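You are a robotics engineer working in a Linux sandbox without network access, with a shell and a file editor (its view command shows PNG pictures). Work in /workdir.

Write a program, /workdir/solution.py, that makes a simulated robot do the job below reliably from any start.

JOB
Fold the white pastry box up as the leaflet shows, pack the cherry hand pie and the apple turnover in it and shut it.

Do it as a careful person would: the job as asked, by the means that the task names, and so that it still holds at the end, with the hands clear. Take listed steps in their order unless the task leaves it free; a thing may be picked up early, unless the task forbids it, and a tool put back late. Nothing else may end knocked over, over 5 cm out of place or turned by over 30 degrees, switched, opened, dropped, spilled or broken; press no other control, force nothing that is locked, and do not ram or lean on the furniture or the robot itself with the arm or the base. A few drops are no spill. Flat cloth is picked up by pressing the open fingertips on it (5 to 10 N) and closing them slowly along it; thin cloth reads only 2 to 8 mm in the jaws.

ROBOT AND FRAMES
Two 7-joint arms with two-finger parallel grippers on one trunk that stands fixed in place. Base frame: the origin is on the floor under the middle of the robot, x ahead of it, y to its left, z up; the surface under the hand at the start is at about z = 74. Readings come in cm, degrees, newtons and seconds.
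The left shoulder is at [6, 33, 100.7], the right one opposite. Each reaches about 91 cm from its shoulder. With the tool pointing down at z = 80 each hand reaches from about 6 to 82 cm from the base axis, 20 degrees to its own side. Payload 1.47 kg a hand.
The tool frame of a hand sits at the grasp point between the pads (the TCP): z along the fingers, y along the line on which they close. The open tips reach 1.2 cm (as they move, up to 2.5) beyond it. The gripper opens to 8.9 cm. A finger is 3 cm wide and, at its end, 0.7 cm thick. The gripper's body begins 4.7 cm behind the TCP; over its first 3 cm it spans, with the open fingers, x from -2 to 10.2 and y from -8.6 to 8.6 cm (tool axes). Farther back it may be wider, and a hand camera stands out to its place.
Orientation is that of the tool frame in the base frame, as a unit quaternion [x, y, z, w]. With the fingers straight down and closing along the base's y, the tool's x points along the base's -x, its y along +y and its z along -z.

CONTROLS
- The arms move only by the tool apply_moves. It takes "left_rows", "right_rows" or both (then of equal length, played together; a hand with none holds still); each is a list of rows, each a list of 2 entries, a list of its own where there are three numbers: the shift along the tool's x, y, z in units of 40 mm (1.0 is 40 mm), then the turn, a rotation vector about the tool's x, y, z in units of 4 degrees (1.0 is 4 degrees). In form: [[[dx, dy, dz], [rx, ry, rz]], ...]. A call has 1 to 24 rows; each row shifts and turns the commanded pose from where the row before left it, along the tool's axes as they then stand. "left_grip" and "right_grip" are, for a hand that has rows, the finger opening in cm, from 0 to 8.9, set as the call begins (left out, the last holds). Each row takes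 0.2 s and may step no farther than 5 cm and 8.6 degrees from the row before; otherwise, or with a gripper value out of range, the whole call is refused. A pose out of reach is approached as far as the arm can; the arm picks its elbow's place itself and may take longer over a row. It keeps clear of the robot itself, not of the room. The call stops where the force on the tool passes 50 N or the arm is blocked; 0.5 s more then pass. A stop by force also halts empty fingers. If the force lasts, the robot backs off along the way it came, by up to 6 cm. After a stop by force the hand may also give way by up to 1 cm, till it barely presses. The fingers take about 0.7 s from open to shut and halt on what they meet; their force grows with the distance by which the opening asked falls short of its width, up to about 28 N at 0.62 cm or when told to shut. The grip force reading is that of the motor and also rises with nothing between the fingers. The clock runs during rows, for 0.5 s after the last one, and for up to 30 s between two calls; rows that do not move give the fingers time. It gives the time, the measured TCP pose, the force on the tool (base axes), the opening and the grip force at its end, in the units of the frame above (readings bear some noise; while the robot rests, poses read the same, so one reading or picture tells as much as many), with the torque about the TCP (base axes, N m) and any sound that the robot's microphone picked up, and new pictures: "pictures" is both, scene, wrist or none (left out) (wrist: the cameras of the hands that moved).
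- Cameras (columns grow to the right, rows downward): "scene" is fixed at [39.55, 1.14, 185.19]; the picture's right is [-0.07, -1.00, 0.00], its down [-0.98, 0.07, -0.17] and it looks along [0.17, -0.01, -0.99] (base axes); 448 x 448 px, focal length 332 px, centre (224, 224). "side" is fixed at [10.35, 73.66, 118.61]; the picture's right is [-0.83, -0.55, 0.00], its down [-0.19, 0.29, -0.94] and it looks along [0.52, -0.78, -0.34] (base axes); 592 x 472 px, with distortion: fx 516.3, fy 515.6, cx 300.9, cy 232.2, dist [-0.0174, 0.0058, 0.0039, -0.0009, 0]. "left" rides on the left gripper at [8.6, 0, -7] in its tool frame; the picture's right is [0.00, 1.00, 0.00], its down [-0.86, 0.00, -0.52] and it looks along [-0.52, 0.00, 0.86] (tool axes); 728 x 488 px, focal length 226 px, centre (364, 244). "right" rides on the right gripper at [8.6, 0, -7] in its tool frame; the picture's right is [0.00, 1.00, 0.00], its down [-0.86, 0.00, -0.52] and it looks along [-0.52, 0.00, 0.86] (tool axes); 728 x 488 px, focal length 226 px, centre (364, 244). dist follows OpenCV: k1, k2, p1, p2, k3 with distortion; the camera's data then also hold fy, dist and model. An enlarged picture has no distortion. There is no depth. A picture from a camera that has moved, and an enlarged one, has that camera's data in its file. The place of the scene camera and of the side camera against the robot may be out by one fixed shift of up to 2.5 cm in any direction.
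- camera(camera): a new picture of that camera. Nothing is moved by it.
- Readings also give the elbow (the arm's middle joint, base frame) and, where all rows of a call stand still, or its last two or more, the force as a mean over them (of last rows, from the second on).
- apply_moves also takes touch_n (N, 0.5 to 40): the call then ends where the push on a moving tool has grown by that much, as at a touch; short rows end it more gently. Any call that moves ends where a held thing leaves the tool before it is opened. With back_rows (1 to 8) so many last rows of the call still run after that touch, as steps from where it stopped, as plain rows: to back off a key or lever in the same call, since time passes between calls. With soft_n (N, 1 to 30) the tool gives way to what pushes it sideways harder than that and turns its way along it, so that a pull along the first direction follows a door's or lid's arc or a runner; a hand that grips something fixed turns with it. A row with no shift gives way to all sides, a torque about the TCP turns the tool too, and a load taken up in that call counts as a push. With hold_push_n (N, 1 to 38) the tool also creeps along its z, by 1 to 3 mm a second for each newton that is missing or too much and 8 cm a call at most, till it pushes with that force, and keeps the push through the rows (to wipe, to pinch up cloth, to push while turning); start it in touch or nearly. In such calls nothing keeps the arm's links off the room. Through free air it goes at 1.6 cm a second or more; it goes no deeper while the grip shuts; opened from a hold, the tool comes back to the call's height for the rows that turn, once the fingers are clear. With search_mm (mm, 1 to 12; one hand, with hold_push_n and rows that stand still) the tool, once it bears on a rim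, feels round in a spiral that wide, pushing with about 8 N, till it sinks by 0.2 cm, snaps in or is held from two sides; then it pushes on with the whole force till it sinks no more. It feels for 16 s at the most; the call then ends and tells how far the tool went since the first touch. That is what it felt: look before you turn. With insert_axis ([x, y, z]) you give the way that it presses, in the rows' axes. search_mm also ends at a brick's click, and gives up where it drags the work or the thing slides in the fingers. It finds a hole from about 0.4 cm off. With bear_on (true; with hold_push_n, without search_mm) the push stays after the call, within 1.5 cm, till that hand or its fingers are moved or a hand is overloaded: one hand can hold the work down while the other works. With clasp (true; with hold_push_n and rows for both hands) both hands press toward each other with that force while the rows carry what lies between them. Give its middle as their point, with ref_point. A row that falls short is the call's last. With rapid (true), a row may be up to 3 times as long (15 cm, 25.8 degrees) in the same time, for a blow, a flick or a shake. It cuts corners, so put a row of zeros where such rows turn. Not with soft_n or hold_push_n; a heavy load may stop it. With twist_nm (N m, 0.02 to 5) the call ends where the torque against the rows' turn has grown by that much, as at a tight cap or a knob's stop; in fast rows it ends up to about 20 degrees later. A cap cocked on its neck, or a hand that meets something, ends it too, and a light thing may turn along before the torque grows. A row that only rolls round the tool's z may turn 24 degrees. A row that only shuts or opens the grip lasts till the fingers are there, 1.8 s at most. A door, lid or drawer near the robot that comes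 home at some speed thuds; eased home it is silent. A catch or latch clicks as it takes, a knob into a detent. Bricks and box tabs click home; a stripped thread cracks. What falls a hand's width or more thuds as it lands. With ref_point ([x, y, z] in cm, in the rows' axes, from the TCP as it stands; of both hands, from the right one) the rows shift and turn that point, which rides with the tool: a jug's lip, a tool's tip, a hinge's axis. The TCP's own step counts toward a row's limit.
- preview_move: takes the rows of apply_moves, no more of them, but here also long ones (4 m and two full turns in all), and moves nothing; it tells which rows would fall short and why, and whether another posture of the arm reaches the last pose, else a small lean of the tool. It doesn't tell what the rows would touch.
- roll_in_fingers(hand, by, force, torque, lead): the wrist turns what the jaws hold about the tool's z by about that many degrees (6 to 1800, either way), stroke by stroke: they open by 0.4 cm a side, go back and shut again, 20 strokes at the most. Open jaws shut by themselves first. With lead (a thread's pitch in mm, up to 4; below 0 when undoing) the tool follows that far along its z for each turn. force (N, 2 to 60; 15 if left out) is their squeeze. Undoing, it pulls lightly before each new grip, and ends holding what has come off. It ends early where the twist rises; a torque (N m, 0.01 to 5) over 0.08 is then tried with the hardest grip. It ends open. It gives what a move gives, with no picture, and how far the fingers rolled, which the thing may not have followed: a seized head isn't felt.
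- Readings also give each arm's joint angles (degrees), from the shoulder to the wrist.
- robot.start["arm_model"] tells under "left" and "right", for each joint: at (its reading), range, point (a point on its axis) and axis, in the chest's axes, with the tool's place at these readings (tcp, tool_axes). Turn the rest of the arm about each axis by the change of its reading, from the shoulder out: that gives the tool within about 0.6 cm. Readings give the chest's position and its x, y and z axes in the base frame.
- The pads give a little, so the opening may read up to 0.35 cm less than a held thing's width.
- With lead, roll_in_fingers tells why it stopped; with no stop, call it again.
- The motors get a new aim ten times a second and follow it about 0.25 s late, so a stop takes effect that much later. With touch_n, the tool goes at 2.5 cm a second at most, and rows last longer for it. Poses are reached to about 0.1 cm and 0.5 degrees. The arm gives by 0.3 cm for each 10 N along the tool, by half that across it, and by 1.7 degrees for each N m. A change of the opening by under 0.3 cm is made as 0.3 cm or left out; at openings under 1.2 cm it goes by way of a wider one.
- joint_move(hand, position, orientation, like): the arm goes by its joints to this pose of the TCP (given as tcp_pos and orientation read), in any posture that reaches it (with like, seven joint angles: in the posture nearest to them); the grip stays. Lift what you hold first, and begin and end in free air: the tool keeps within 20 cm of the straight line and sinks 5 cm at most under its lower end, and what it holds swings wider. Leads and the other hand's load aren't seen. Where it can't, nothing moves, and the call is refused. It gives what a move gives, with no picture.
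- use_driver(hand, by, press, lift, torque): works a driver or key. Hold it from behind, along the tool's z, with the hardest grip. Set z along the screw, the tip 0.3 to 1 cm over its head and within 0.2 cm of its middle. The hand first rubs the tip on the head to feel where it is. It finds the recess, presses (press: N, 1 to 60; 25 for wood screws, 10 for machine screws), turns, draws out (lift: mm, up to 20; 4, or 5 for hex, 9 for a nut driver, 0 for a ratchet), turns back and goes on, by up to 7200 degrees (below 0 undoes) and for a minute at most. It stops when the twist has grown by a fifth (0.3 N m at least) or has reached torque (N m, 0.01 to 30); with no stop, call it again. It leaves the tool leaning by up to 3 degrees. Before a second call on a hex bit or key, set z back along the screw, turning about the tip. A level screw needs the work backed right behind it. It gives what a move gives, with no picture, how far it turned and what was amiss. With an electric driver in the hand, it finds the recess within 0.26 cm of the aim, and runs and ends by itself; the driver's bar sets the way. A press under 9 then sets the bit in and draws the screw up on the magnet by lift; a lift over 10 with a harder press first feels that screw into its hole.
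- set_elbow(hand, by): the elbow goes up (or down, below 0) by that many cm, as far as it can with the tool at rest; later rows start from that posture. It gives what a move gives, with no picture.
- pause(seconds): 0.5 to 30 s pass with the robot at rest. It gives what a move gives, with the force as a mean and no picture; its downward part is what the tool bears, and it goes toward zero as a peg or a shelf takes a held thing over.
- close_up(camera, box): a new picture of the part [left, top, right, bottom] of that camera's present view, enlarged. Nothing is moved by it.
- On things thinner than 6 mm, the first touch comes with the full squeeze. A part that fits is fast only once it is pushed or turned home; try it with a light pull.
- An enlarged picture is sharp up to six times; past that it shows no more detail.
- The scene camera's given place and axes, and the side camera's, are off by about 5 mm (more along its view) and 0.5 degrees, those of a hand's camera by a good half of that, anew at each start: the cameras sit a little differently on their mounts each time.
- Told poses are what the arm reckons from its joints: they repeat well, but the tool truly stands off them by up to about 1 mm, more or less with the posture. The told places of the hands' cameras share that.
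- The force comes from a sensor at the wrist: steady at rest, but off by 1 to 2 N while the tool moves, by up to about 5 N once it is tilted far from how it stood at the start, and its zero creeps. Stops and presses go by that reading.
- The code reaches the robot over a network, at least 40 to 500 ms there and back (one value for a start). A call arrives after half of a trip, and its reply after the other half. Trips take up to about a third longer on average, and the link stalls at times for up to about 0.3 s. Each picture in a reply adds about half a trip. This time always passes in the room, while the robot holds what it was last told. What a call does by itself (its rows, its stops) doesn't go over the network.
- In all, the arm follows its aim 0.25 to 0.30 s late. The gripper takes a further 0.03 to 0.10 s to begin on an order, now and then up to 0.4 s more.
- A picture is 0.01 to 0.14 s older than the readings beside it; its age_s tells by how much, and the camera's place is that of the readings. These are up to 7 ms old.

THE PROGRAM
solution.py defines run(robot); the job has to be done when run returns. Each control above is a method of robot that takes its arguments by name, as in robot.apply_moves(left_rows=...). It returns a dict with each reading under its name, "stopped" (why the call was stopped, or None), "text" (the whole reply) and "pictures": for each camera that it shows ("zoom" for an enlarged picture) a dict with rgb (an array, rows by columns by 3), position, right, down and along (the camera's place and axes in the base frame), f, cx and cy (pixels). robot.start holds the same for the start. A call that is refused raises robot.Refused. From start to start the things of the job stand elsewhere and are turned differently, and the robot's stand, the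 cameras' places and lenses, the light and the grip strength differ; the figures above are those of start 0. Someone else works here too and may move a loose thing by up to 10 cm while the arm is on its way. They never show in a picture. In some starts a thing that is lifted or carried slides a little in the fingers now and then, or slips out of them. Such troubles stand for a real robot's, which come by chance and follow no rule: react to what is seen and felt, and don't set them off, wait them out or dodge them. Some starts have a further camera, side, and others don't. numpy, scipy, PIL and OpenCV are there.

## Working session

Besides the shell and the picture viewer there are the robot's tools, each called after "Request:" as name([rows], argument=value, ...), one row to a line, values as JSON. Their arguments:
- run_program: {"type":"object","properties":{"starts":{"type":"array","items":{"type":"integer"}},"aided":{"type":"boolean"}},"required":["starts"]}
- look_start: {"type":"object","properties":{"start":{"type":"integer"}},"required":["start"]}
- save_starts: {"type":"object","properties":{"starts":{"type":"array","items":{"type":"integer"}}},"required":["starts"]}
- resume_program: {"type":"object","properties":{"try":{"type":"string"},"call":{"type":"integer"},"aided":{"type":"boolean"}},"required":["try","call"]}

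Start 0 reads:
clock: 0.0
left_tcp_pos: [45.58, 8.19, 101.27]
left_orientation: [0.0, 1.0, 0.0, 0.001]
left_ft_force: [0.0, 0.0, 0.0]
left_torque: [0.0, 0.0, 0.0]
left_finger_gap: 8.89
left_grasp_force: 0.1
left_joint angles: [28.7, -2.0, 3.4, 111.6, 0.1, 70.3, -147.9]
left_elbow: [9.59, 30.69, 130.2]
right_tcp_pos: [38.74, -25.28, 108.21]
right_orientation: [0.0, 1.0, 0.0, 0.001]
right_ft_force: [0.0, 0.0, 0.0]
right_torque: [0.0, 0.0, 0.0]
right_finger_gap: 8.89
right_grasp_force: 0.0
right_joint angles: [75.0, -42.1, -41.4, 122.5, -26.4, 91.4, -139.0]
right_elbow: [4.99, -50.1, 125.12]
chest position: [0.01, -0.01, 100.69]
chest axes: [[1.0, 0.0, 0.0], [0.0, 1.0, 0.0], [0.0, 0.0, 1.0]]
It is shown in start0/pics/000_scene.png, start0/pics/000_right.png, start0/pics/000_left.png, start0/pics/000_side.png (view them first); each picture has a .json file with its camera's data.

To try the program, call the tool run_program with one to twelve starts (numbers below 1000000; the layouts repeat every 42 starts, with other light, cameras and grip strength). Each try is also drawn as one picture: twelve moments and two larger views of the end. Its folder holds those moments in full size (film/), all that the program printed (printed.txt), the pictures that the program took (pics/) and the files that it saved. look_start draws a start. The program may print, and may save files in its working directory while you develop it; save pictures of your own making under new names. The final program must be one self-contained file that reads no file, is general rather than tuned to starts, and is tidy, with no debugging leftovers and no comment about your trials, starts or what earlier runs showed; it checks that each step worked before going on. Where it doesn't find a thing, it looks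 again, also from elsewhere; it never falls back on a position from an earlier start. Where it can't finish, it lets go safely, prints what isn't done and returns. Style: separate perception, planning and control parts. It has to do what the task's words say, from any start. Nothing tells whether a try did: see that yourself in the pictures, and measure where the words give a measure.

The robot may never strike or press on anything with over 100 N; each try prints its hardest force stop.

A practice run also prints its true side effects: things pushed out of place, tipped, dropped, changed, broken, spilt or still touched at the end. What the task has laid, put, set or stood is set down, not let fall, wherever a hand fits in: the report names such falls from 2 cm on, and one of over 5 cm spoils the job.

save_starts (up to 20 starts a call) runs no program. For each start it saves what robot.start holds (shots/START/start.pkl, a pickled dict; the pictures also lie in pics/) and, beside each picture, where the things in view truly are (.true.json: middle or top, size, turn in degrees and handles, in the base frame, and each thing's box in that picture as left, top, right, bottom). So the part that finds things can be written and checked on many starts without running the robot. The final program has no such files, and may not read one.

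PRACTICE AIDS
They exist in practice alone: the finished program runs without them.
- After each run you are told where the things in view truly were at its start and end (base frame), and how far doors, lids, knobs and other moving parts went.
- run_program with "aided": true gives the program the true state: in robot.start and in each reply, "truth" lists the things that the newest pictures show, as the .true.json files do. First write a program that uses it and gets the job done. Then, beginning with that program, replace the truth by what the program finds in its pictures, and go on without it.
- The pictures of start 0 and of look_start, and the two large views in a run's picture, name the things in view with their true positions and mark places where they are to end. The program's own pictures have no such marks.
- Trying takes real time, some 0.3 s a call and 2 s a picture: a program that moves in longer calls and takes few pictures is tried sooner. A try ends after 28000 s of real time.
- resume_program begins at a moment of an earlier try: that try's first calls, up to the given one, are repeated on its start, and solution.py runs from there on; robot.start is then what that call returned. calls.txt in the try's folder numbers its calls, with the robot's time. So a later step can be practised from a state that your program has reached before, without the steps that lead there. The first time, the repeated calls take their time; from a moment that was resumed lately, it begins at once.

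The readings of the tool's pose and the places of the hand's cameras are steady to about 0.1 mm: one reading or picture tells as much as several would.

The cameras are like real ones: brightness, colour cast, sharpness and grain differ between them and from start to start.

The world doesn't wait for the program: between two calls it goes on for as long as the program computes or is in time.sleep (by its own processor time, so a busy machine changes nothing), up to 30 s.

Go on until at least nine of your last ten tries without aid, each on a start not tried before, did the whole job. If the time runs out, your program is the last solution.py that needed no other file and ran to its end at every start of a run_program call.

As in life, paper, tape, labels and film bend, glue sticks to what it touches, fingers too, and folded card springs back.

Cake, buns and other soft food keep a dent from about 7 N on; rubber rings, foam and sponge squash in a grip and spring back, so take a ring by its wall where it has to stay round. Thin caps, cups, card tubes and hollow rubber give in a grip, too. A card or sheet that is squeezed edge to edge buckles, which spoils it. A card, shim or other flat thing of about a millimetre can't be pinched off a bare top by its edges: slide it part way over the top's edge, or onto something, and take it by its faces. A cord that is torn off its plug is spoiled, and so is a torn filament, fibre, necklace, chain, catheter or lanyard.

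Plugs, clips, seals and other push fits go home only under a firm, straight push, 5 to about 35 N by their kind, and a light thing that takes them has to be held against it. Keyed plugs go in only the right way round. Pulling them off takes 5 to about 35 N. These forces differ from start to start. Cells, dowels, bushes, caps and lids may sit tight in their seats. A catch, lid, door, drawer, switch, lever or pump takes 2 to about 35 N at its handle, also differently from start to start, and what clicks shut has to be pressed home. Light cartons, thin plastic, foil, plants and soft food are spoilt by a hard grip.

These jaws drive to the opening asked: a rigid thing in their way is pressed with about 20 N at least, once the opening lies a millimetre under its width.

```bash
cd /workdir; ls -laR . | head -50; cat start0/pics/*.json; nproc; free -g; python3 -c "import numpy, scipy, cv2, PIL; print(numpy.__version__, scipy.__version__, cv2.__version__, PIL.__version__)"; pip list 2>/dev/null
```

```text
.:
total 16
drwxr-xr-x  4 agent agent 4096 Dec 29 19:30 .
drwxr-xr-x 22 root  root  4096 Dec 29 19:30 ..
drwxr-xr-x  2 agent agent 4096 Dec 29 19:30 pics
drwxr-xr-x  3 agent agent 4096 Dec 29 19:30 start0

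./pics:
total 8
drwxr-xr-x 2 agent agent 4096 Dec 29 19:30 .
drwxr-xr-x 4 agent agent 4096 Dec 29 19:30 ..

./start0:
total 12
drwxr-xr-x 3 agent agent 4096 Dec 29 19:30 .
drwxr-xr-x 4 agent agent 4096 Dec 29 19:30 ..
drwxr-xr-x 2 agent agent 4096 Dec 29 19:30 pics

./start0/pics:
total 1856
drwxr-xr-x 2 agent agent   4096 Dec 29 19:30 .
drwxr-xr-x 3 agent agent   4096 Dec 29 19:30 ..
-rw-r--r-- 1 agent agent    192 Jan  1  1970 000_left.json
-rw-r--r-- 1 agent agent 522362 Jan  1  1970 000_left.png
-rw-r--r-- 1 agent agent    194 Jan  1  1970 000_right.json
-rw-r--r-- 1 agent agent 590468 Jan  1  1970 000_right.png
-rw-r--r-- 1 agent agent    196 Jan  1  1970 000_scene.json
-rw-r--r-- 1 agent agent 332850 Jan  1  1970 000_scene.png
-rw-r--r-- 1 agent agent    276 Jan  1  1970 000_side.json
-rw-r--r-- 1 agent agent 421072 Jan  1  1970 000_side.png
{"position": [36.85, 8.14, 108.27], "right": [-0.0009, 1.0, 0.0005], "down": [0.8553, 0.0005, 0.5182], "along": [0.5182, 0.0009, -0.8553], "f": 226.2, "cx": 364.0, "cy": 244.0, "age_s": 0.101}{"position": [29.98, -25.17, 115.27], "right": [-0.0017, 1.0, 0.0001], "down": [0.8551, 0.0014, 0.5184], "along": [0.5184, 0.0009, -0.8551], "f": 226.2, "cx": 364.0, "cy": 244.0, "age_s": 0.091}{"position": [39.55, 1.14, 185.19], "right": [-0.0723, -0.9974, 0.0], "down": [-0.9827, 0.0713, -0.1708], "along": [0.1703, -0.0123, -0.9853], "f": 331.5, "cx": 224.0, "cy": 224.0, "age_s": 0.116}{"position": [10.35, 73.66, 118.61], "right": [-0.8326, -0.5538, 0.0], "down": [-0.1908, 0.2868, -0.9388], "along": [0.5199, -0.7817, -0.3445], "f": 516.3, "cx": 300.9, "cy": 232.2, "fy": 515.6, "dist": [-0.0174, 0.0058, 0.0039, -0.0009, 0], "model": "radial", "age_s": 0.115}2
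               total        used        free      shared  buff/cache   available
Mem:               3           0           3           0           0           3
Swap:              0           0           0
2.3.5 1.16.1 4.12.0 12.3.0
```

View /workdir/start0/pics/000_scene.png

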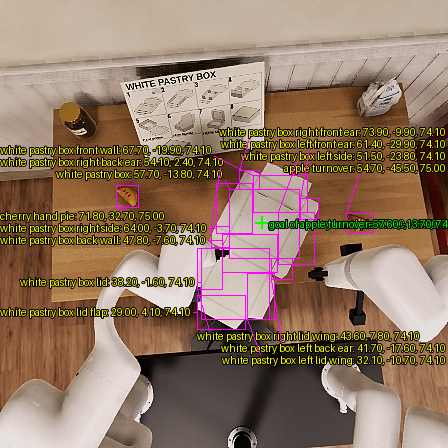

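View /workdir/start0/pics/000_right.png

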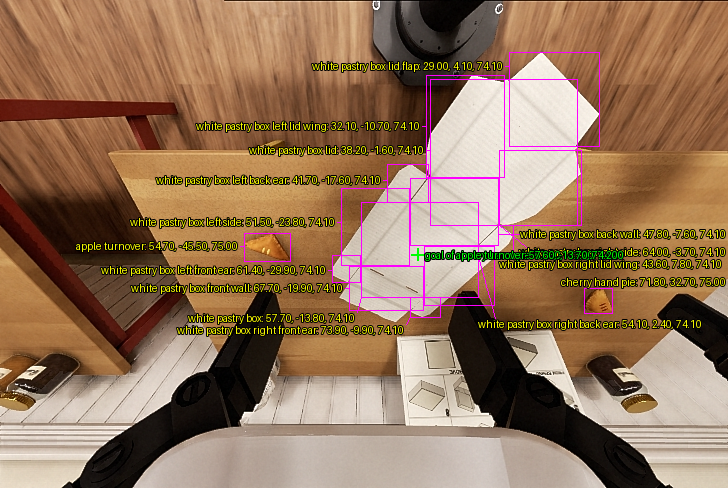

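View /workdir/start0/pics/000_left.png

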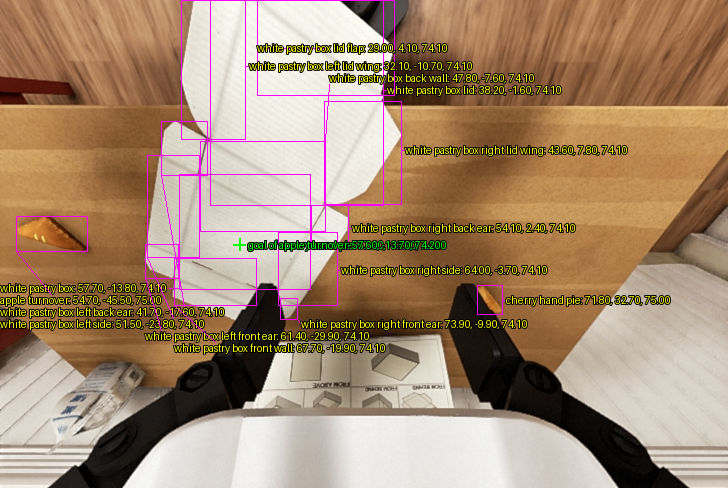

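View /workdir/start0/pics/000_side.png

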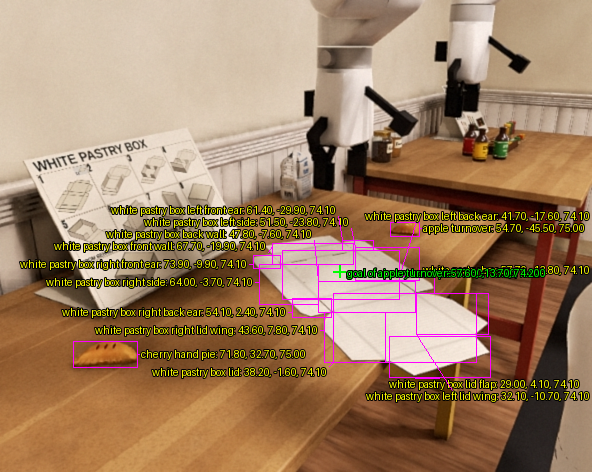

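Request:
save_starts(starts=[0,1,2,3,4,5,6,7,8,9,10,11,12,13,14,15,16,17,18,19])

```text
shots/0: start.pkl, pics/000_scene.true.json, pics/000_right.true.json, pics/000_left.true.json, pics/000_side.true.json
shots/1: start.pkl, pics/000_scene.true.json, pics/000_right.true.json, pics/000_left.true.json, pics/000_side.true.json
shots/2: start.pkl, pics/000_scene.true.json, pics/000_right.true.json, pics/000_left.true.json, pics/000_side.true.json
shots/3: start.pkl, pics/000_scene.true.json, pics/000_right.true.json, pics/000_left.true.json, pics/000_side.true.json
shots/4: start.pkl, pics/000_scene.true.json, pics/000_right.true.json, pics/000_left.true.json, pics/000_side.true.json
shots/5: start.pkl, pics/000_scene.true.json, pics/000_right.true.json, pics/000_left.true.json, pics/000_side.true.json
shots/6: start.pkl, pics/000_scene.true.json, pics/000_right.true.json, pics/000_left.true.json, pics/000_side.true.json
shots/7: start.pkl, pics/000_scene.true.json, pics/000_right.true.json, pics/000_left.true.json, pics/000_side.true.json
shots/8: start.pkl, pics/000_scene.true.json, pics/000_right.true.json, pics/000_left.true.json, pics/000_side.true.json
shots/9: start.pkl, pics/000_scene.true.json, pics/000_right.true.json, pics/000_left.true.json, pics/000_side.true.json
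shots/10: start.pkl, pics/000_scene.true.json, pics/000_right.true.json, pics/000_left.true.json, pics/000_side.true.json
shots/11: start.pkl, pics/000_scene.true.json, pics/000_right.true.json, pics/000_left.true.json, pics/000_side.true.json
shots/12: start.pkl, pics/000_scene.true.json, pics/000_right.true.json, pics/000_left.true.json, pics/000_side.true.json
shots/13: start.pkl, pics/000_scene.true.json, pics/000_right.true.json, pics/000_left.true.json, pics/000_side.true.json
shots/14: start.pkl, pics/000_scene.true.json, pics/000_right.true.json, pics/000_left.true.json, pics/000_side.true.json
shots/15: start.pkl, pics/000_scene.true.json, pics/000_right.true.json, pics/000_left.true.json, pics/000_side.true.json
shots/16: start.pkl, pics/000_scene.true.json, pics/000_right.true.json, pics/000_left.true.json, pics/000_side.true.json
shots/17: start.pkl, pics/000_scene.true.json, pics/000_right.true.json, pics/000_left.true.json, pics/000_side.true.json
shots/18: start.pkl, pics/000_scene.true.json, pics/000_right.true.json, pics/000_left.true.json, pics/000_side.true.json
shots/19: start.pkl, pics/000_scene.true.json, pics/000_right.true.json, pics/000_left.true.json, pics/000_side.true.json
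```

```bash
cd /workdir; cat > solution.py <<'EOF'
import numpy as np
from PIL import Image
def run(robot):
    print({k:(v if k not in('pictures',) else list(v)) for k,v in robot.start.items()})
    r = robot.close_up(camera="scene", box=[120,55,275,165])
    print(r['text'])
    r = robot.close_up(camera="side", box=[20,120,260,320])
    r = robot.close_up(camera="scene", box=[170,150,350,340])
    print([x for x in dir(robot) if not x.startswith('_')])
EOF
```

```text
(no output)
```

Request:
run_program(starts=[0], aided=true)

```text
start 0: the program ran to its end; ended at 1 s after 3 calls; force stops 0; side effects: none; picture: runs/002_start0/film.png
truly, at the start (base frame, cm): white pastry box middle [57.7, -13.8, 74.1], turned 58.0 degrees; cherry hand pie middle [71.8, 32.7, 75.0], turned -139.0 degrees; white pastry box inside top [57.6, -13.7, 74.2], turned 58.0 degrees; apple turnover middle [54.7, -45.5, 75.0], turned 65.0 degrees; white pastry box right lid wing middle [43.6, 7.8, 74.1], turned to 0.0 degrees (shut 90.0, open 0.0); white pastry box right back ear middle [54.1, 2.4, 74.1], turned to 0.0 degrees (shut 90.0, open 0.0); white pastry box lid middle [38.2, -1.6, 74.1], turned to -0.0 degrees (shut 90.0, open 0.0); white pastry box back wall middle [47.8, -7.6, 74.1], turned to 0.0 degrees (shut 90.0, open 0.0); white pastry box lid flap middle [29.0, 4.1, 74.1], turned to -0.0 degrees (shut 90.0, open 0.0); white pastry box right side middle [64.0, -3.7, 74.1], turned to -0.0 degrees (shut 90.0, open 0.0); white pastry box left back ear middle [41.7, -17.6, 74.1], turned to 0.0 degrees (shut 90.0, open 0.0); white pastry box left lid wing middle [32.1, -10.7, 74.1], turned to 0.0 degrees (shut 90.0, open 0.0); white pastry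 box left side middle [51.5, -23.8, 74.1], turned to 0.0 degrees (shut 90.0, open 0.0); white pastry box left front ear middle [61.4, -29.9, 74.1], turned to -0.0 degrees (shut 90.0, open 0.0); white pastry box right front ear middle [73.9, -9.9, 74.1], turned to -0.0 degrees (shut 90.0, open 0.0); white pastry box front wall middle [67.7, -19.9, 74.1], turned to -0.0 degrees (shut 90.0, open 0.0)
truly, at the end (base frame, cm): white pastry box middle [57.7, -13.8, 74.1], turned 58.0 degrees; cherry hand pie middle [71.8, 32.7, 75.0], turned -139.0 degrees; white pastry box inside top [57.6, -13.7, 74.2], turned 58.0 degrees; apple turnover middle [54.7, -45.5, 75.0], turned 65.0 degrees; white pastry box right lid wing middle [43.6, 7.8, 74.1], turned to 0.0 degrees (shut 90.0, open 0.0); white pastry box right back ear middle [54.1, 2.4, 74.1], turned to 0.0 degrees (shut 90.0, open 0.0); white pastry box lid middle [38.2, -1.6, 74.1], turned to -0.0 degrees (shut 90.0, open 0.0); white pastry box back wall middle [47.8, -7.6, 74.1], turned to 0.0 degrees (shut 90.0, open 0.0); white pastry box lid flap middle [29.0, 4.1, 74.1], turned to -0.0 degrees (shut 90.0, open 0.0); white pastry box right side middle [64.0, -3.7, 74.1], turned to -0.0 degrees (shut 90.0, open 0.0); white pastry box left back ear middle [41.7, -17.6, 74.1], turned to 0.0 degrees (shut 90.0, open 0.0); white pastry box left lid wing middle [32.1, -10.7, 74.1], turned to 0.0 degrees (shut 90.0, open 0.0); white pastry box left side middle [51.5, -23.8, 74.1], turned to 0.0 degrees (shut 90.0, open 0.0); white pastry box left front ear middle [61.4, -29.9, 74.1], turned to -0.0 degrees (shut 90.0, open 0.0); white pastry box right front ear middle [73.9, -9.9, 74.1], turned to -0.0 degrees (shut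 90.0, open 0.0); white pastry box front wall middle [67.7, -19.9, 74.1], turned to -0.0 degrees (shut 90.0, open 0.0)
truly, parts that move: white pastry box right lid wing turns from 90 (shut) to 0 (open) degrees: 0 at the start, 0 to 0 on the way, 0 at the end; white pastry box right back ear turns from 90 (shut) to 0 (open) degrees: 0 at the start, 0 to 0 on the way, 0 at the end; white pastry box lid turns from 90 (shut) to 0 (open) degrees: -0 at the start, -0 to -0 on the way, -0 at the end; white pastry box back wall turns from 90 (shut) to 0 (open) degrees: 0 at the start, 0 to 0 on the way, 0 at the end; white pastry box lid flap turns from 90 (shut) to 0 (open) degrees: -0 at the start, -0 to -0 on the way, -0 at the end; white pastry box right side turns from 90 (shut) to 0 (open) degrees: -0 at the start, -0 to -0 on the way, -0 at the end; white pastry box left back ear turns from 90 (shut) to 0 (open) degrees: 0 at the start, 0 to 0 on the way, 0 at the end; white pastry box left lid wing turns from 90 (shut) to 0 (open) degrees: 0 at the start, 0 to 0 on the way, 0 at the end
 'turns', 'axis': [-0.85, 0.53, 0.0], 'pivot': [33.6, -9.1, 74.1], 'now': 0.0, 'shut_open': [90.0, 0.0]}, {'name': 'white pastry box left side', 'centre': [51.5, -23.8, 74.1], 'moves': 'turns', 'axis': [-0.85, 0.53, 0.0], 'pivot': [53.0, -21.5, 74.1], 'now': 0.0, 'shut_open': [90.0, 0.0]}, {'name': 'white pastry box left front ear', 'centre': [61.4, -29.9, 74.1], 'handles': [[63.9, -30.2, 74.1]], 'moves': 'turns', 'axis': [-0.53, -0.85, 0.0], 'pivot': [58.9, -28.4, 74.1], 'now': -0.0, 'shut_open': [90.0, 0.0]}, {'name': 'white pastry box right front ear', 'centre': [73.9, -9.9, 74.1], 'handles': [[75.6, -11.4, 74.1]], 'moves': 'turns', 'axis': [-0.53, -0.85, 0.0], 'pivot': [71.4, -8.3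, 74.1], 'now': -0.0, 'shut_open': [90.0, 0.0]}, {'name': 'white pastry box front wall', 'centre': [67.7, -19.9, 74.1], 'moves': 'turns', 'axis': [-0.53, -0.85, 0.0], 'pivot': [65.4, -18.5, 74.1], 'now': -0.0, 'shut_open': [90.0, 0.0]}], 'pictures': ['scene', 'right', 'left', 'side'], 'arm_model': {'left': {'at': [28.71, -1.96, 3.36, 111.65, 0.06, 70.28, -147.94], 'range': [[-175.0, 175.0], [-116.0, 118.0], [-175.0, 175.0], [-3.0, 181.0], [-175.0, 175.0], [-95.0, 178.0], [-175.0, 175.0]], 'point': [[6.0, 33.0, 0.0], [6.0, 33.0, 0.0], [5.12, 33.48, 29.28], [9.57, 30.7, 29.46], [39.11, 12.2, 25.22], [39.11, 12.2, 25.22], [45.57, 8.17, 15.53]], 'axis': [[0.0, 0.0, -1.0], [0.4803, 0.8771, 0.0], [0.03, -0.0165, -0.9994], [0.5308, 0.8475, 0.002], [-0.7983, 0.4992, 0.3369], [0.5305, 0.8477, 0.001], [-0.0011, -0.0005, 1.0]], 'slides': [False, False, False, False, False, False, False], 'tcp': [45.58, 8.18, 0.55], 'tool_axes': [[-1.0, -0.0004, -0.0011], [-0.0004, 1.0, 0.0005], [0.0011, 0.0005, -1.0]]}, 'right': {'at': [74.98, -42.12, -41.42, 122.53, -26.42, 91.36, -138.98], 'range': [[-175.0, 175.0], [-116.0, 118.0], [-175.0, 175.0], [-3.0, 181.0], [-175.0, 175.0], [-95.0, 178.0], [-175.0, 175.0]], 'point': [[6.0, -33.0, 0.0], [6.0, -33.0, 0.0], [0.91, -51.98, 21.73], [5.02, -50.06, 24.37], [32.96, -30.28, 32.18], [32.96, -30.28, 32.18], [38.71, -25.28, 22.49]], 'axis': [[0.0, 0.0, 1.0], [-0.9659, 0.2591, 0.0], [-0.1738, -0.6478, 0.7417], [-0.5971, 0.6682, 0.4437], [0.7537, 0.6568, 0.0252], [-0.657, 0.7539, -0.0012], [0.0019, 0.0001, -1.0]], 'slides': [False, False, False, False, False, False, False], 'tcp': [38.74, -25.28, 7.51], 'tool_axes': [[-1.0, -0.0009, -0.0019], [-0.0009, 1.0, 0.0001], [0.0019, 0.0001, -1.0]]}}}
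2.89 times; it has an f, cx and cy of its own
['Refused', 'start']
```

```bash
cd /workdir; ls -R runs/ shots/0; cat runs/002_start0/printed.txt | head -c 8000; echo; cat runs/002_start0/calls.txt; cat shots/0/pics/000_scene.true.json
```

```text
runs/:
002_start0

runs/002_start0:
calls.txt
film
film.png
pics
printed.txt
solution.py

runs/002_start0/film:
00_0s.png
01_0s.png
02_0s.png
03_0s.png
04_0s.png
05_0s.png
06_1s.png
07_1s.png
08_1s.png
09_1s.png
10_1s.png
11_1s.png

runs/002_start0/pics:
000_left.json
000_left.png
000_right.json
000_right.png
000_scene.json
000_scene.png
000_side.json
000_side.png
001_zoom.json
001_zoom.png
002_zoom.json
002_zoom.png
003_zoom.json
003_zoom.png

shots/0:
pics
start.pkl

shots/0/pics:
000_left.json
000_left.png
000_left.true.json
000_right.json
000_right.png
000_right.true.json
000_scene.json
000_scene.png
000_scene.true.json
000_side.json
000_side.png
000_side.true.json
{'stopped': None, 'text': 'clock: 0.0\nleft_tcp_pos: [45.58, 8.19, 101.27]\nleft_orientation: [0.0, 1.0, 0.0, 0.001]\nleft_ft_force: [0.0, 0.0, 0.0]\nleft_torque: [0.0, 0.0, 0.0]\nleft_finger_gap: 8.89\nleft_grasp_force: 0.1\nleft_joint angles: [28.7, -2.0, 3.4, 111.6, 0.1, 70.3, -147.9]\nleft_elbow: [9.59, 30.69, 130.2]\nright_tcp_pos: [38.74, -25.28, 108.21]\nright_orientation: [0.0, 1.0, 0.0, 0.001]\nright_ft_force: [0.0, 0.0, 0.0]\nright_torque: [0.0, 0.0, 0.0]\nright_finger_gap: 8.89\nright_grasp_force: 0.0\nright_joint angles: [75.0, -42.1, -41.4, 122.5, -26.4, 91.4, -139.0]\nright_elbow: [4.99, -50.1, 125.12]\nchest position: [0.01, -0.01, 100.69]\nchest axes: [[1.0, 0.0, 0.0], [0.0, 1.0, 0.0], [0.0, 0.0, 1.0]]', 'clock': 0.0, 'left_tcp_pos': [45.58, 8.19, 101.27], 'left_orientation': [0.0, 1.0, 0.0, 0.001], 'left_ft_force': [0.0, 0.0, 0.0], 'left_torque':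 [0.0, 0.0, 0.0], 'left_finger_gap': 8.89, 'left_grasp_force': 0.1, 'left_joint angles': [28.7, -2.0, 3.4, 111.6, 0.1, 70.3, -147.9], 'left_elbow': [9.59, 30.69, 130.2], 'right_tcp_pos': [38.74, -25.28, 108.21], 'right_orientation': [0.0, 1.0, 0.0, 0.001], 'right_ft_force': [0.0, 0.0, 0.0], 'right_torque': [0.0, 0.0, 0.0], 'right_finger_gap': 8.89, 'right_grasp_force': 0.0, 'right_joint angles': [75.0, -42.1, -41.4, 122.5, -26.4, 91.4, -139.0], 'right_elbow': [4.99, -50.1, 125.12], 'chest position': [0.01, -0.01, 100.69], 'chest axes': [[1.0, 0.0, 0.0], [0.0, 1.0, 0.0], [0.0, 0.0, 1.0]], 'truth': [{'name': 'white pastry box', 'centre': [57.7, -13.8, 74.1], 'size': [18.2, 17.9, 0.2], 'yaw': 58.0, 'tilt': 0, 'foot_top_z': [74.0, 74.2]}, {'name': 'cherry hand pie', 'centre': [71.8, 32.7, 75.0], 'size': [9.3, 4.9, 2.0], 'yaw': -139.0, 'tilt': 0, 'foot_top_z': [74.0, 76.0]}, {'name': 'white pastry box inside', 'top': [57.6, -13.7, 74.2], 'size': [15.6, 14.6], 'yaw': 58.0}, {'name': 'apple turnover', 'centre': [54.7, -45.5, 75.0], 'size': [9.5, 5.1, 2.0], 'yaw': 65.0, 'tilt': 0, 'foot_top_z': [74.0, 76.0]}, {'name': 'white pastry box right lid wing', 'centre': [43.6, 7.8, 74.1], 'handles': [[43.5, 10.0, 74.1]], 'moves': 'turns', 'axis': [0.85, -0.53, 0.0], 'pivot': [42.8, 5.8, 74.1], 'now': 0.0, 'shut_open': [90.0, 0.0]}, {'name': 'white pastry box right back ear', 'centre': [54.1, 2.4, 74.1], 'handles': [[52.0, 3.2, 74.1]], 'moves': 'turns', 'axis': [0.53, 0.85, 0.0], 'pivot': [56.6, 0.9, 74.1], 'now': 0.0, 'shut_open': [90.0, 0.0]}, {'name': 'white pastry box lid', 'centre': [38.2, -1.6, 74.1], 'moves': 'turns', 'axis': [0.53, 0.85, 0.0], 'pivot': [45.5, -6.2, 74.1], 'now': -0.0, 'shut_open': [90.0, 0.0]}, {'name': 'white pastry box back wall', 'centre': [47.8, -7.6, 74.1],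 'moves': 'turns', 'axis': [0.53, 0.85, 0.0], 'pivot': [50.1, -9.0, 74.1], 'now': 0.0, 'shut_open': [90.0, 0.0]}, {'name': 'white pastry box lid flap', 'centre': [29.0, 4.1, 74.1], 'handles': [[27.6, 4.9, 74.1]], 'moves': 'turns', 'axis': [0.53, 0.85, 0.0], 'pivot': [30.9, 2.9, 74.1], 'now': -0.0, 'shut_open': [90.0, 0.0]}, {'name': 'white pastry box right side', 'centre': [64.0, -3.7, 74.1], 'moves': 'turns', 'axis': [0.85, -0.53, 0.0], 'pivot': [62.5, -6.0, 74.1], 'now': -0.0, 'shut_open': [90.0, 0.0]}, {'name': 'white pastry box left back ear', 'centre': [41.7, -17.6, 74.1], 'handles': [[40.4, -15.5, 74.1]], 'moves': 'turns', 'axis': [0.53, 0.85, 0.0], 'pivot': [44.1, -19.2, 74.1], 'now': 0.0, 'shut_open': [90.0, 0.0]}, {'name': 'white pastry box left lid wing', 'centre': [32.1, -10.7, 74.1], 'handles': [[30.1, -11.5, 74.1]], 'moves': 'turns', 'axis': [-0.85, 0.53, 0.0], 'pivot': [33.6, -9.1, 74.1], 'now': 0.0, 'shut_open': [90.0, 0.0]}, {'name': 'white pastry box left side', 'centre': [51.5, -23.8, 74.1], 'moves': 'turns', 'axis': [-0.85, 0.53, 0.0], 'pivot': [53.0, -21.5, 74.1], 'now': 0.0, 'shut_open': [90.0, 0.0]}, {'name': 'white pastry box left front ear', 'centre': [61.4, -29.9, 74.1], 'handles': [[63.9, -30.2, 74.1]], 'moves': 'turns', 'axis': [-0.53, -0.85, 0.0], 'pivot': [58.9, -28.4, 74.1], 'now': -0.0, 'shut_open': [90.0, 0.0]}, {'name': 'white pastry box right front ear', 'centre': [73.9, -9.9, 74.1], 'handles': [[75.6, -11.4, 74.1]], 'moves': 'turns', 'axis': [-0.53, -0.85, 0.0], 'pivot': [71.4, -8.3, 74.1], 'now': -0.0, 'shut_open': [90.0, 0.0]}, {'name': 'white pastry box front wall', 'centre': [67.7, -19.9, 74.1], 'moves': 'turns', 'axis': [-0.53, -0.85, 0.0], 'pivot': [65.4, -18.5, 74.1], 'now': -0.0, 'shut_open': [90.0, 0.0]}], 'pictures': ['scene',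 'right', 'left', 'side'], 'arm_model': {'left': {'at': [28.71, -1.96, 3.36, 111.65, 0.06, 70.28, -147.94], 'range': [[-175.0, 175.0], [-116.0, 118.0], [-175.0, 175.0], [-3.0, 181.0], [-175.0, 175.0], [-95.0, 178.0], [-175.0, 175.0]], 'point': [[6.0, 33.0, 0.0], [6.0, 33.0, 0.0], [5.12, 33.48, 29.28], [9.57, 30.7, 29.46], [39.11, 12.2, 25.22], [39.11, 12.2, 25.22], [45.57, 8.17, 15.53]], 'axis': [[0.0, 0.0, -1.0], [0.4803, 0.8771, 0.0], [0.03, -0.0165, -0.9994], [0.5308, 0.8475, 0.002], [-0.7983, 0.4992, 0.3369], [0.5305, 0.8477, 0.001], [-0.0011, -0.0005, 1.0]], 'slides': [False, False, False, False, False, False, False], 'tcp': [45.58, 8.18, 0.55], 'tool_axes': [[-1.0, -0.0004, -0.0011], [-0.0004, 1.0, 0.0005], [0.0011, 0.0005, -1.0]]}, 'right': {'at': [74.98, -42.12, -41.42, 122.53, -26.42, 91.36, -138.98], 'range': [[-175.0, 175.0], [-116.0, 118.0], [-175.0, 175.0], [-3.0, 181.0], [-175.0, 175.0], [-95.0, 178.0], [-175.0, 175.0]], 'point': [[6.0, -33.0, 0.0], [6.0, -33.0, 0.0], [0.91, -51.98, 21.73], [5.02, -50.06, 24.37], [32.96, -30.28, 32.18], [32.96, -30.28, 32.18], [38.71, -25.28, 22.49]], 'axis': [[0.0, 0.0, 1.0], [-0.9659, 0.2591, 0.0], [-0.1738, -0.6478, 0.7417], [-0.5971, 0.6682, 0.4437], [0.7537, 0.6568, 0.0252], [-0.657, 0.7539, -0.0012], [0.0019, 0.0001, -1.0]], 'slides': [False, False, False, False, False, False, False], 'tcp': [38.74, -25.28, 7.51], 'tool_axes': [[-1.0, -0.0009, -0.0019], [-0.0009, 1.0, 0.0001], [0.0019, 0.0001, -1.0]]}}}
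2.89 times; it has an f, cx and cy of its own
['Refused', 'start']

1 0.1 s close_up
2 0.3 s close_up
3 0.4 s close_up
{"time_s": 0.0, "things": [{"name": "white pastry box", "centre": [57.7, -13.8, 74.1], "size": [18.2, 17.9, 0.2], "yaw": 58.0, "tilt": 0, "foot_top_z": [74.0, 74.2], "box": [229, 189, 299, 258]}, {"name": "cherry hand pie", "centre": [71.8, 32.7, 75.0], "size": [9.3, 4.9, 2.0], "yaw": -139.0, "tilt": 0, "foot_top_z": [74.0, 76.0], "box": [116, 185, 138, 207]}, {"name": "white pastry box inside", "top": [57.6, -13.7, 74.2], "size": [15.6, 14.6], "yaw": 58.0}, {"name": "apple turnover", "centre": [54.7, -45.5, 75.0], "size": [9.5, 5.1, 2.0], "yaw": 65.0, "tilt": 0, "foot_top_z": [74.0, 76.0], "box": [346, 213, 373, 232]}, {"name": "white pastry box right lid wing", "centre": [43.6, 7.8, 74.1], "handles": [[43.5, 10.0, 74.1]], "moves": "turns", "axis": [0.85, -0.53, 0.0], "pivot": [42.8, 5.8, 74.1], "now": 0.0, "shut_open": [90.0, 0.0], "box": [197, 248, 222, 289]}, {"name": "white pastry box right back ear", "centre": [54.1, 2.4, 74.1], "handles": [[52.0, 3.2, 74.1]], "moves": "turns", "axis": [0.53, 0.85, 0.0], "pivot": [56.6, 0.9, 74.1], "now": 0.0, "shut_open": [90.0, 0.0], "box": [211, 226, 229, 247]}, {"name": "white pastry box lid", "centre": [38.2, -1.6, 74.1], "moves": "turns", "axis": [0.53, 0.85, 0.0], "pivot": [45.5, -6.2, 74.1], "now": -0.0, "shut_open": [90.0, 0.0], "box": [201, 248, 269, 319]}, {"name": "white pastry box back wall", "centre": [47.8, -7.6, 74.1], "moves": "turns", "axis": [0.53, 0.85, 0.0], "pivot": [50.1, -9.0, 74.1], "now": 0.0, "shut_open": [90.0, 0.0], "box": [222, 234, 277, 272]}, {"name": "white pastry box lid flap", "centre": [29.0, 4.1, 74.1], "handles": [[27.6, 4.9, 74.1]], "moves": "turns", "axis": [0.53, 0.85, 0.0],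 "pivot": [30.9, 2.9, 74.1], "now": -0.0, "shut_open": [90.0, 0.0], "box": [197, 295, 245, 329]}, {"name": "white pastry box right side", "centre": [64.0, -3.7, 74.1], "moves": "turns", "axis": [0.85, -0.53, 0.0], "pivot": [62.5, -6.0, 74.1], "now": -0.0, "shut_open": [90.0, 0.0], "box": [216, 183, 252, 233]}, {"name": "white pastry box left back ear", "centre": [41.7, -17.6, 74.1], "handles": [[40.4, -15.5, 74.1]], "moves": "turns", "axis": [0.53, 0.85, 0.0], "pivot": [44.1, -19.2, 74.1], "now": 0.0, "shut_open": [90.0, 0.0], "box": [271, 258, 292, 279]}, {"name": "white pastry box left lid wing", "centre": [32.1, -10.7, 74.1], "handles": [[30.1, -11.5, 74.1]], "moves": "turns", "axis": [-0.85, 0.53, 0.0], "pivot": [33.6, -9.1, 74.1], "now": 0.0, "shut_open": [90.0, 0.0], "box": [247, 273, 274, 319]}, {"name": "white pastry box left side", "centre": [51.5, -23.8, 74.1], "moves": "turns", "axis": [-0.85, 0.53, 0.0], "pivot": [53.0, -21.5, 74.1], "now": 0.0, "shut_open": [90.0, 0.0], "box": [278, 212, 314, 264]}, {"name": "white pastry box left front ear", "centre": [61.4, -29.9, 74.1], "handles": [[63.9, -30.2, 74.1]], "moves": "turns", "axis": [-0.53, -0.85, 0.0], "pivot": [58.9, -28.4, 74.1], "now": -0.0, "shut_open": [90.0, 0.0], "box": [300, 198, 318, 219]}, {"name": "white pastry box right front ear", "centre": [73.9, -9.9, 74.1], "handles": [[75.6, -11.4, 74.1]], "moves": "turns", "axis": [-0.53, -0.85, 0.0], "pivot": [71.4, -8.3, 74.1], "now": -0.0, "shut_open": [90.0, 0.0], "box": [239, 170, 259, 189]}, {"name": "white pastry box front wall", "centre": [67.7, -19.9, 74.1], "moves": "turns", "axis": [-0.53, -0.85, 0.0], "pivot": [65.4, -18.5, 74.1], "now": -0.0, "shut_open": [90.0, 0.0], "box": [253, 175, 307, 212]}]}
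```

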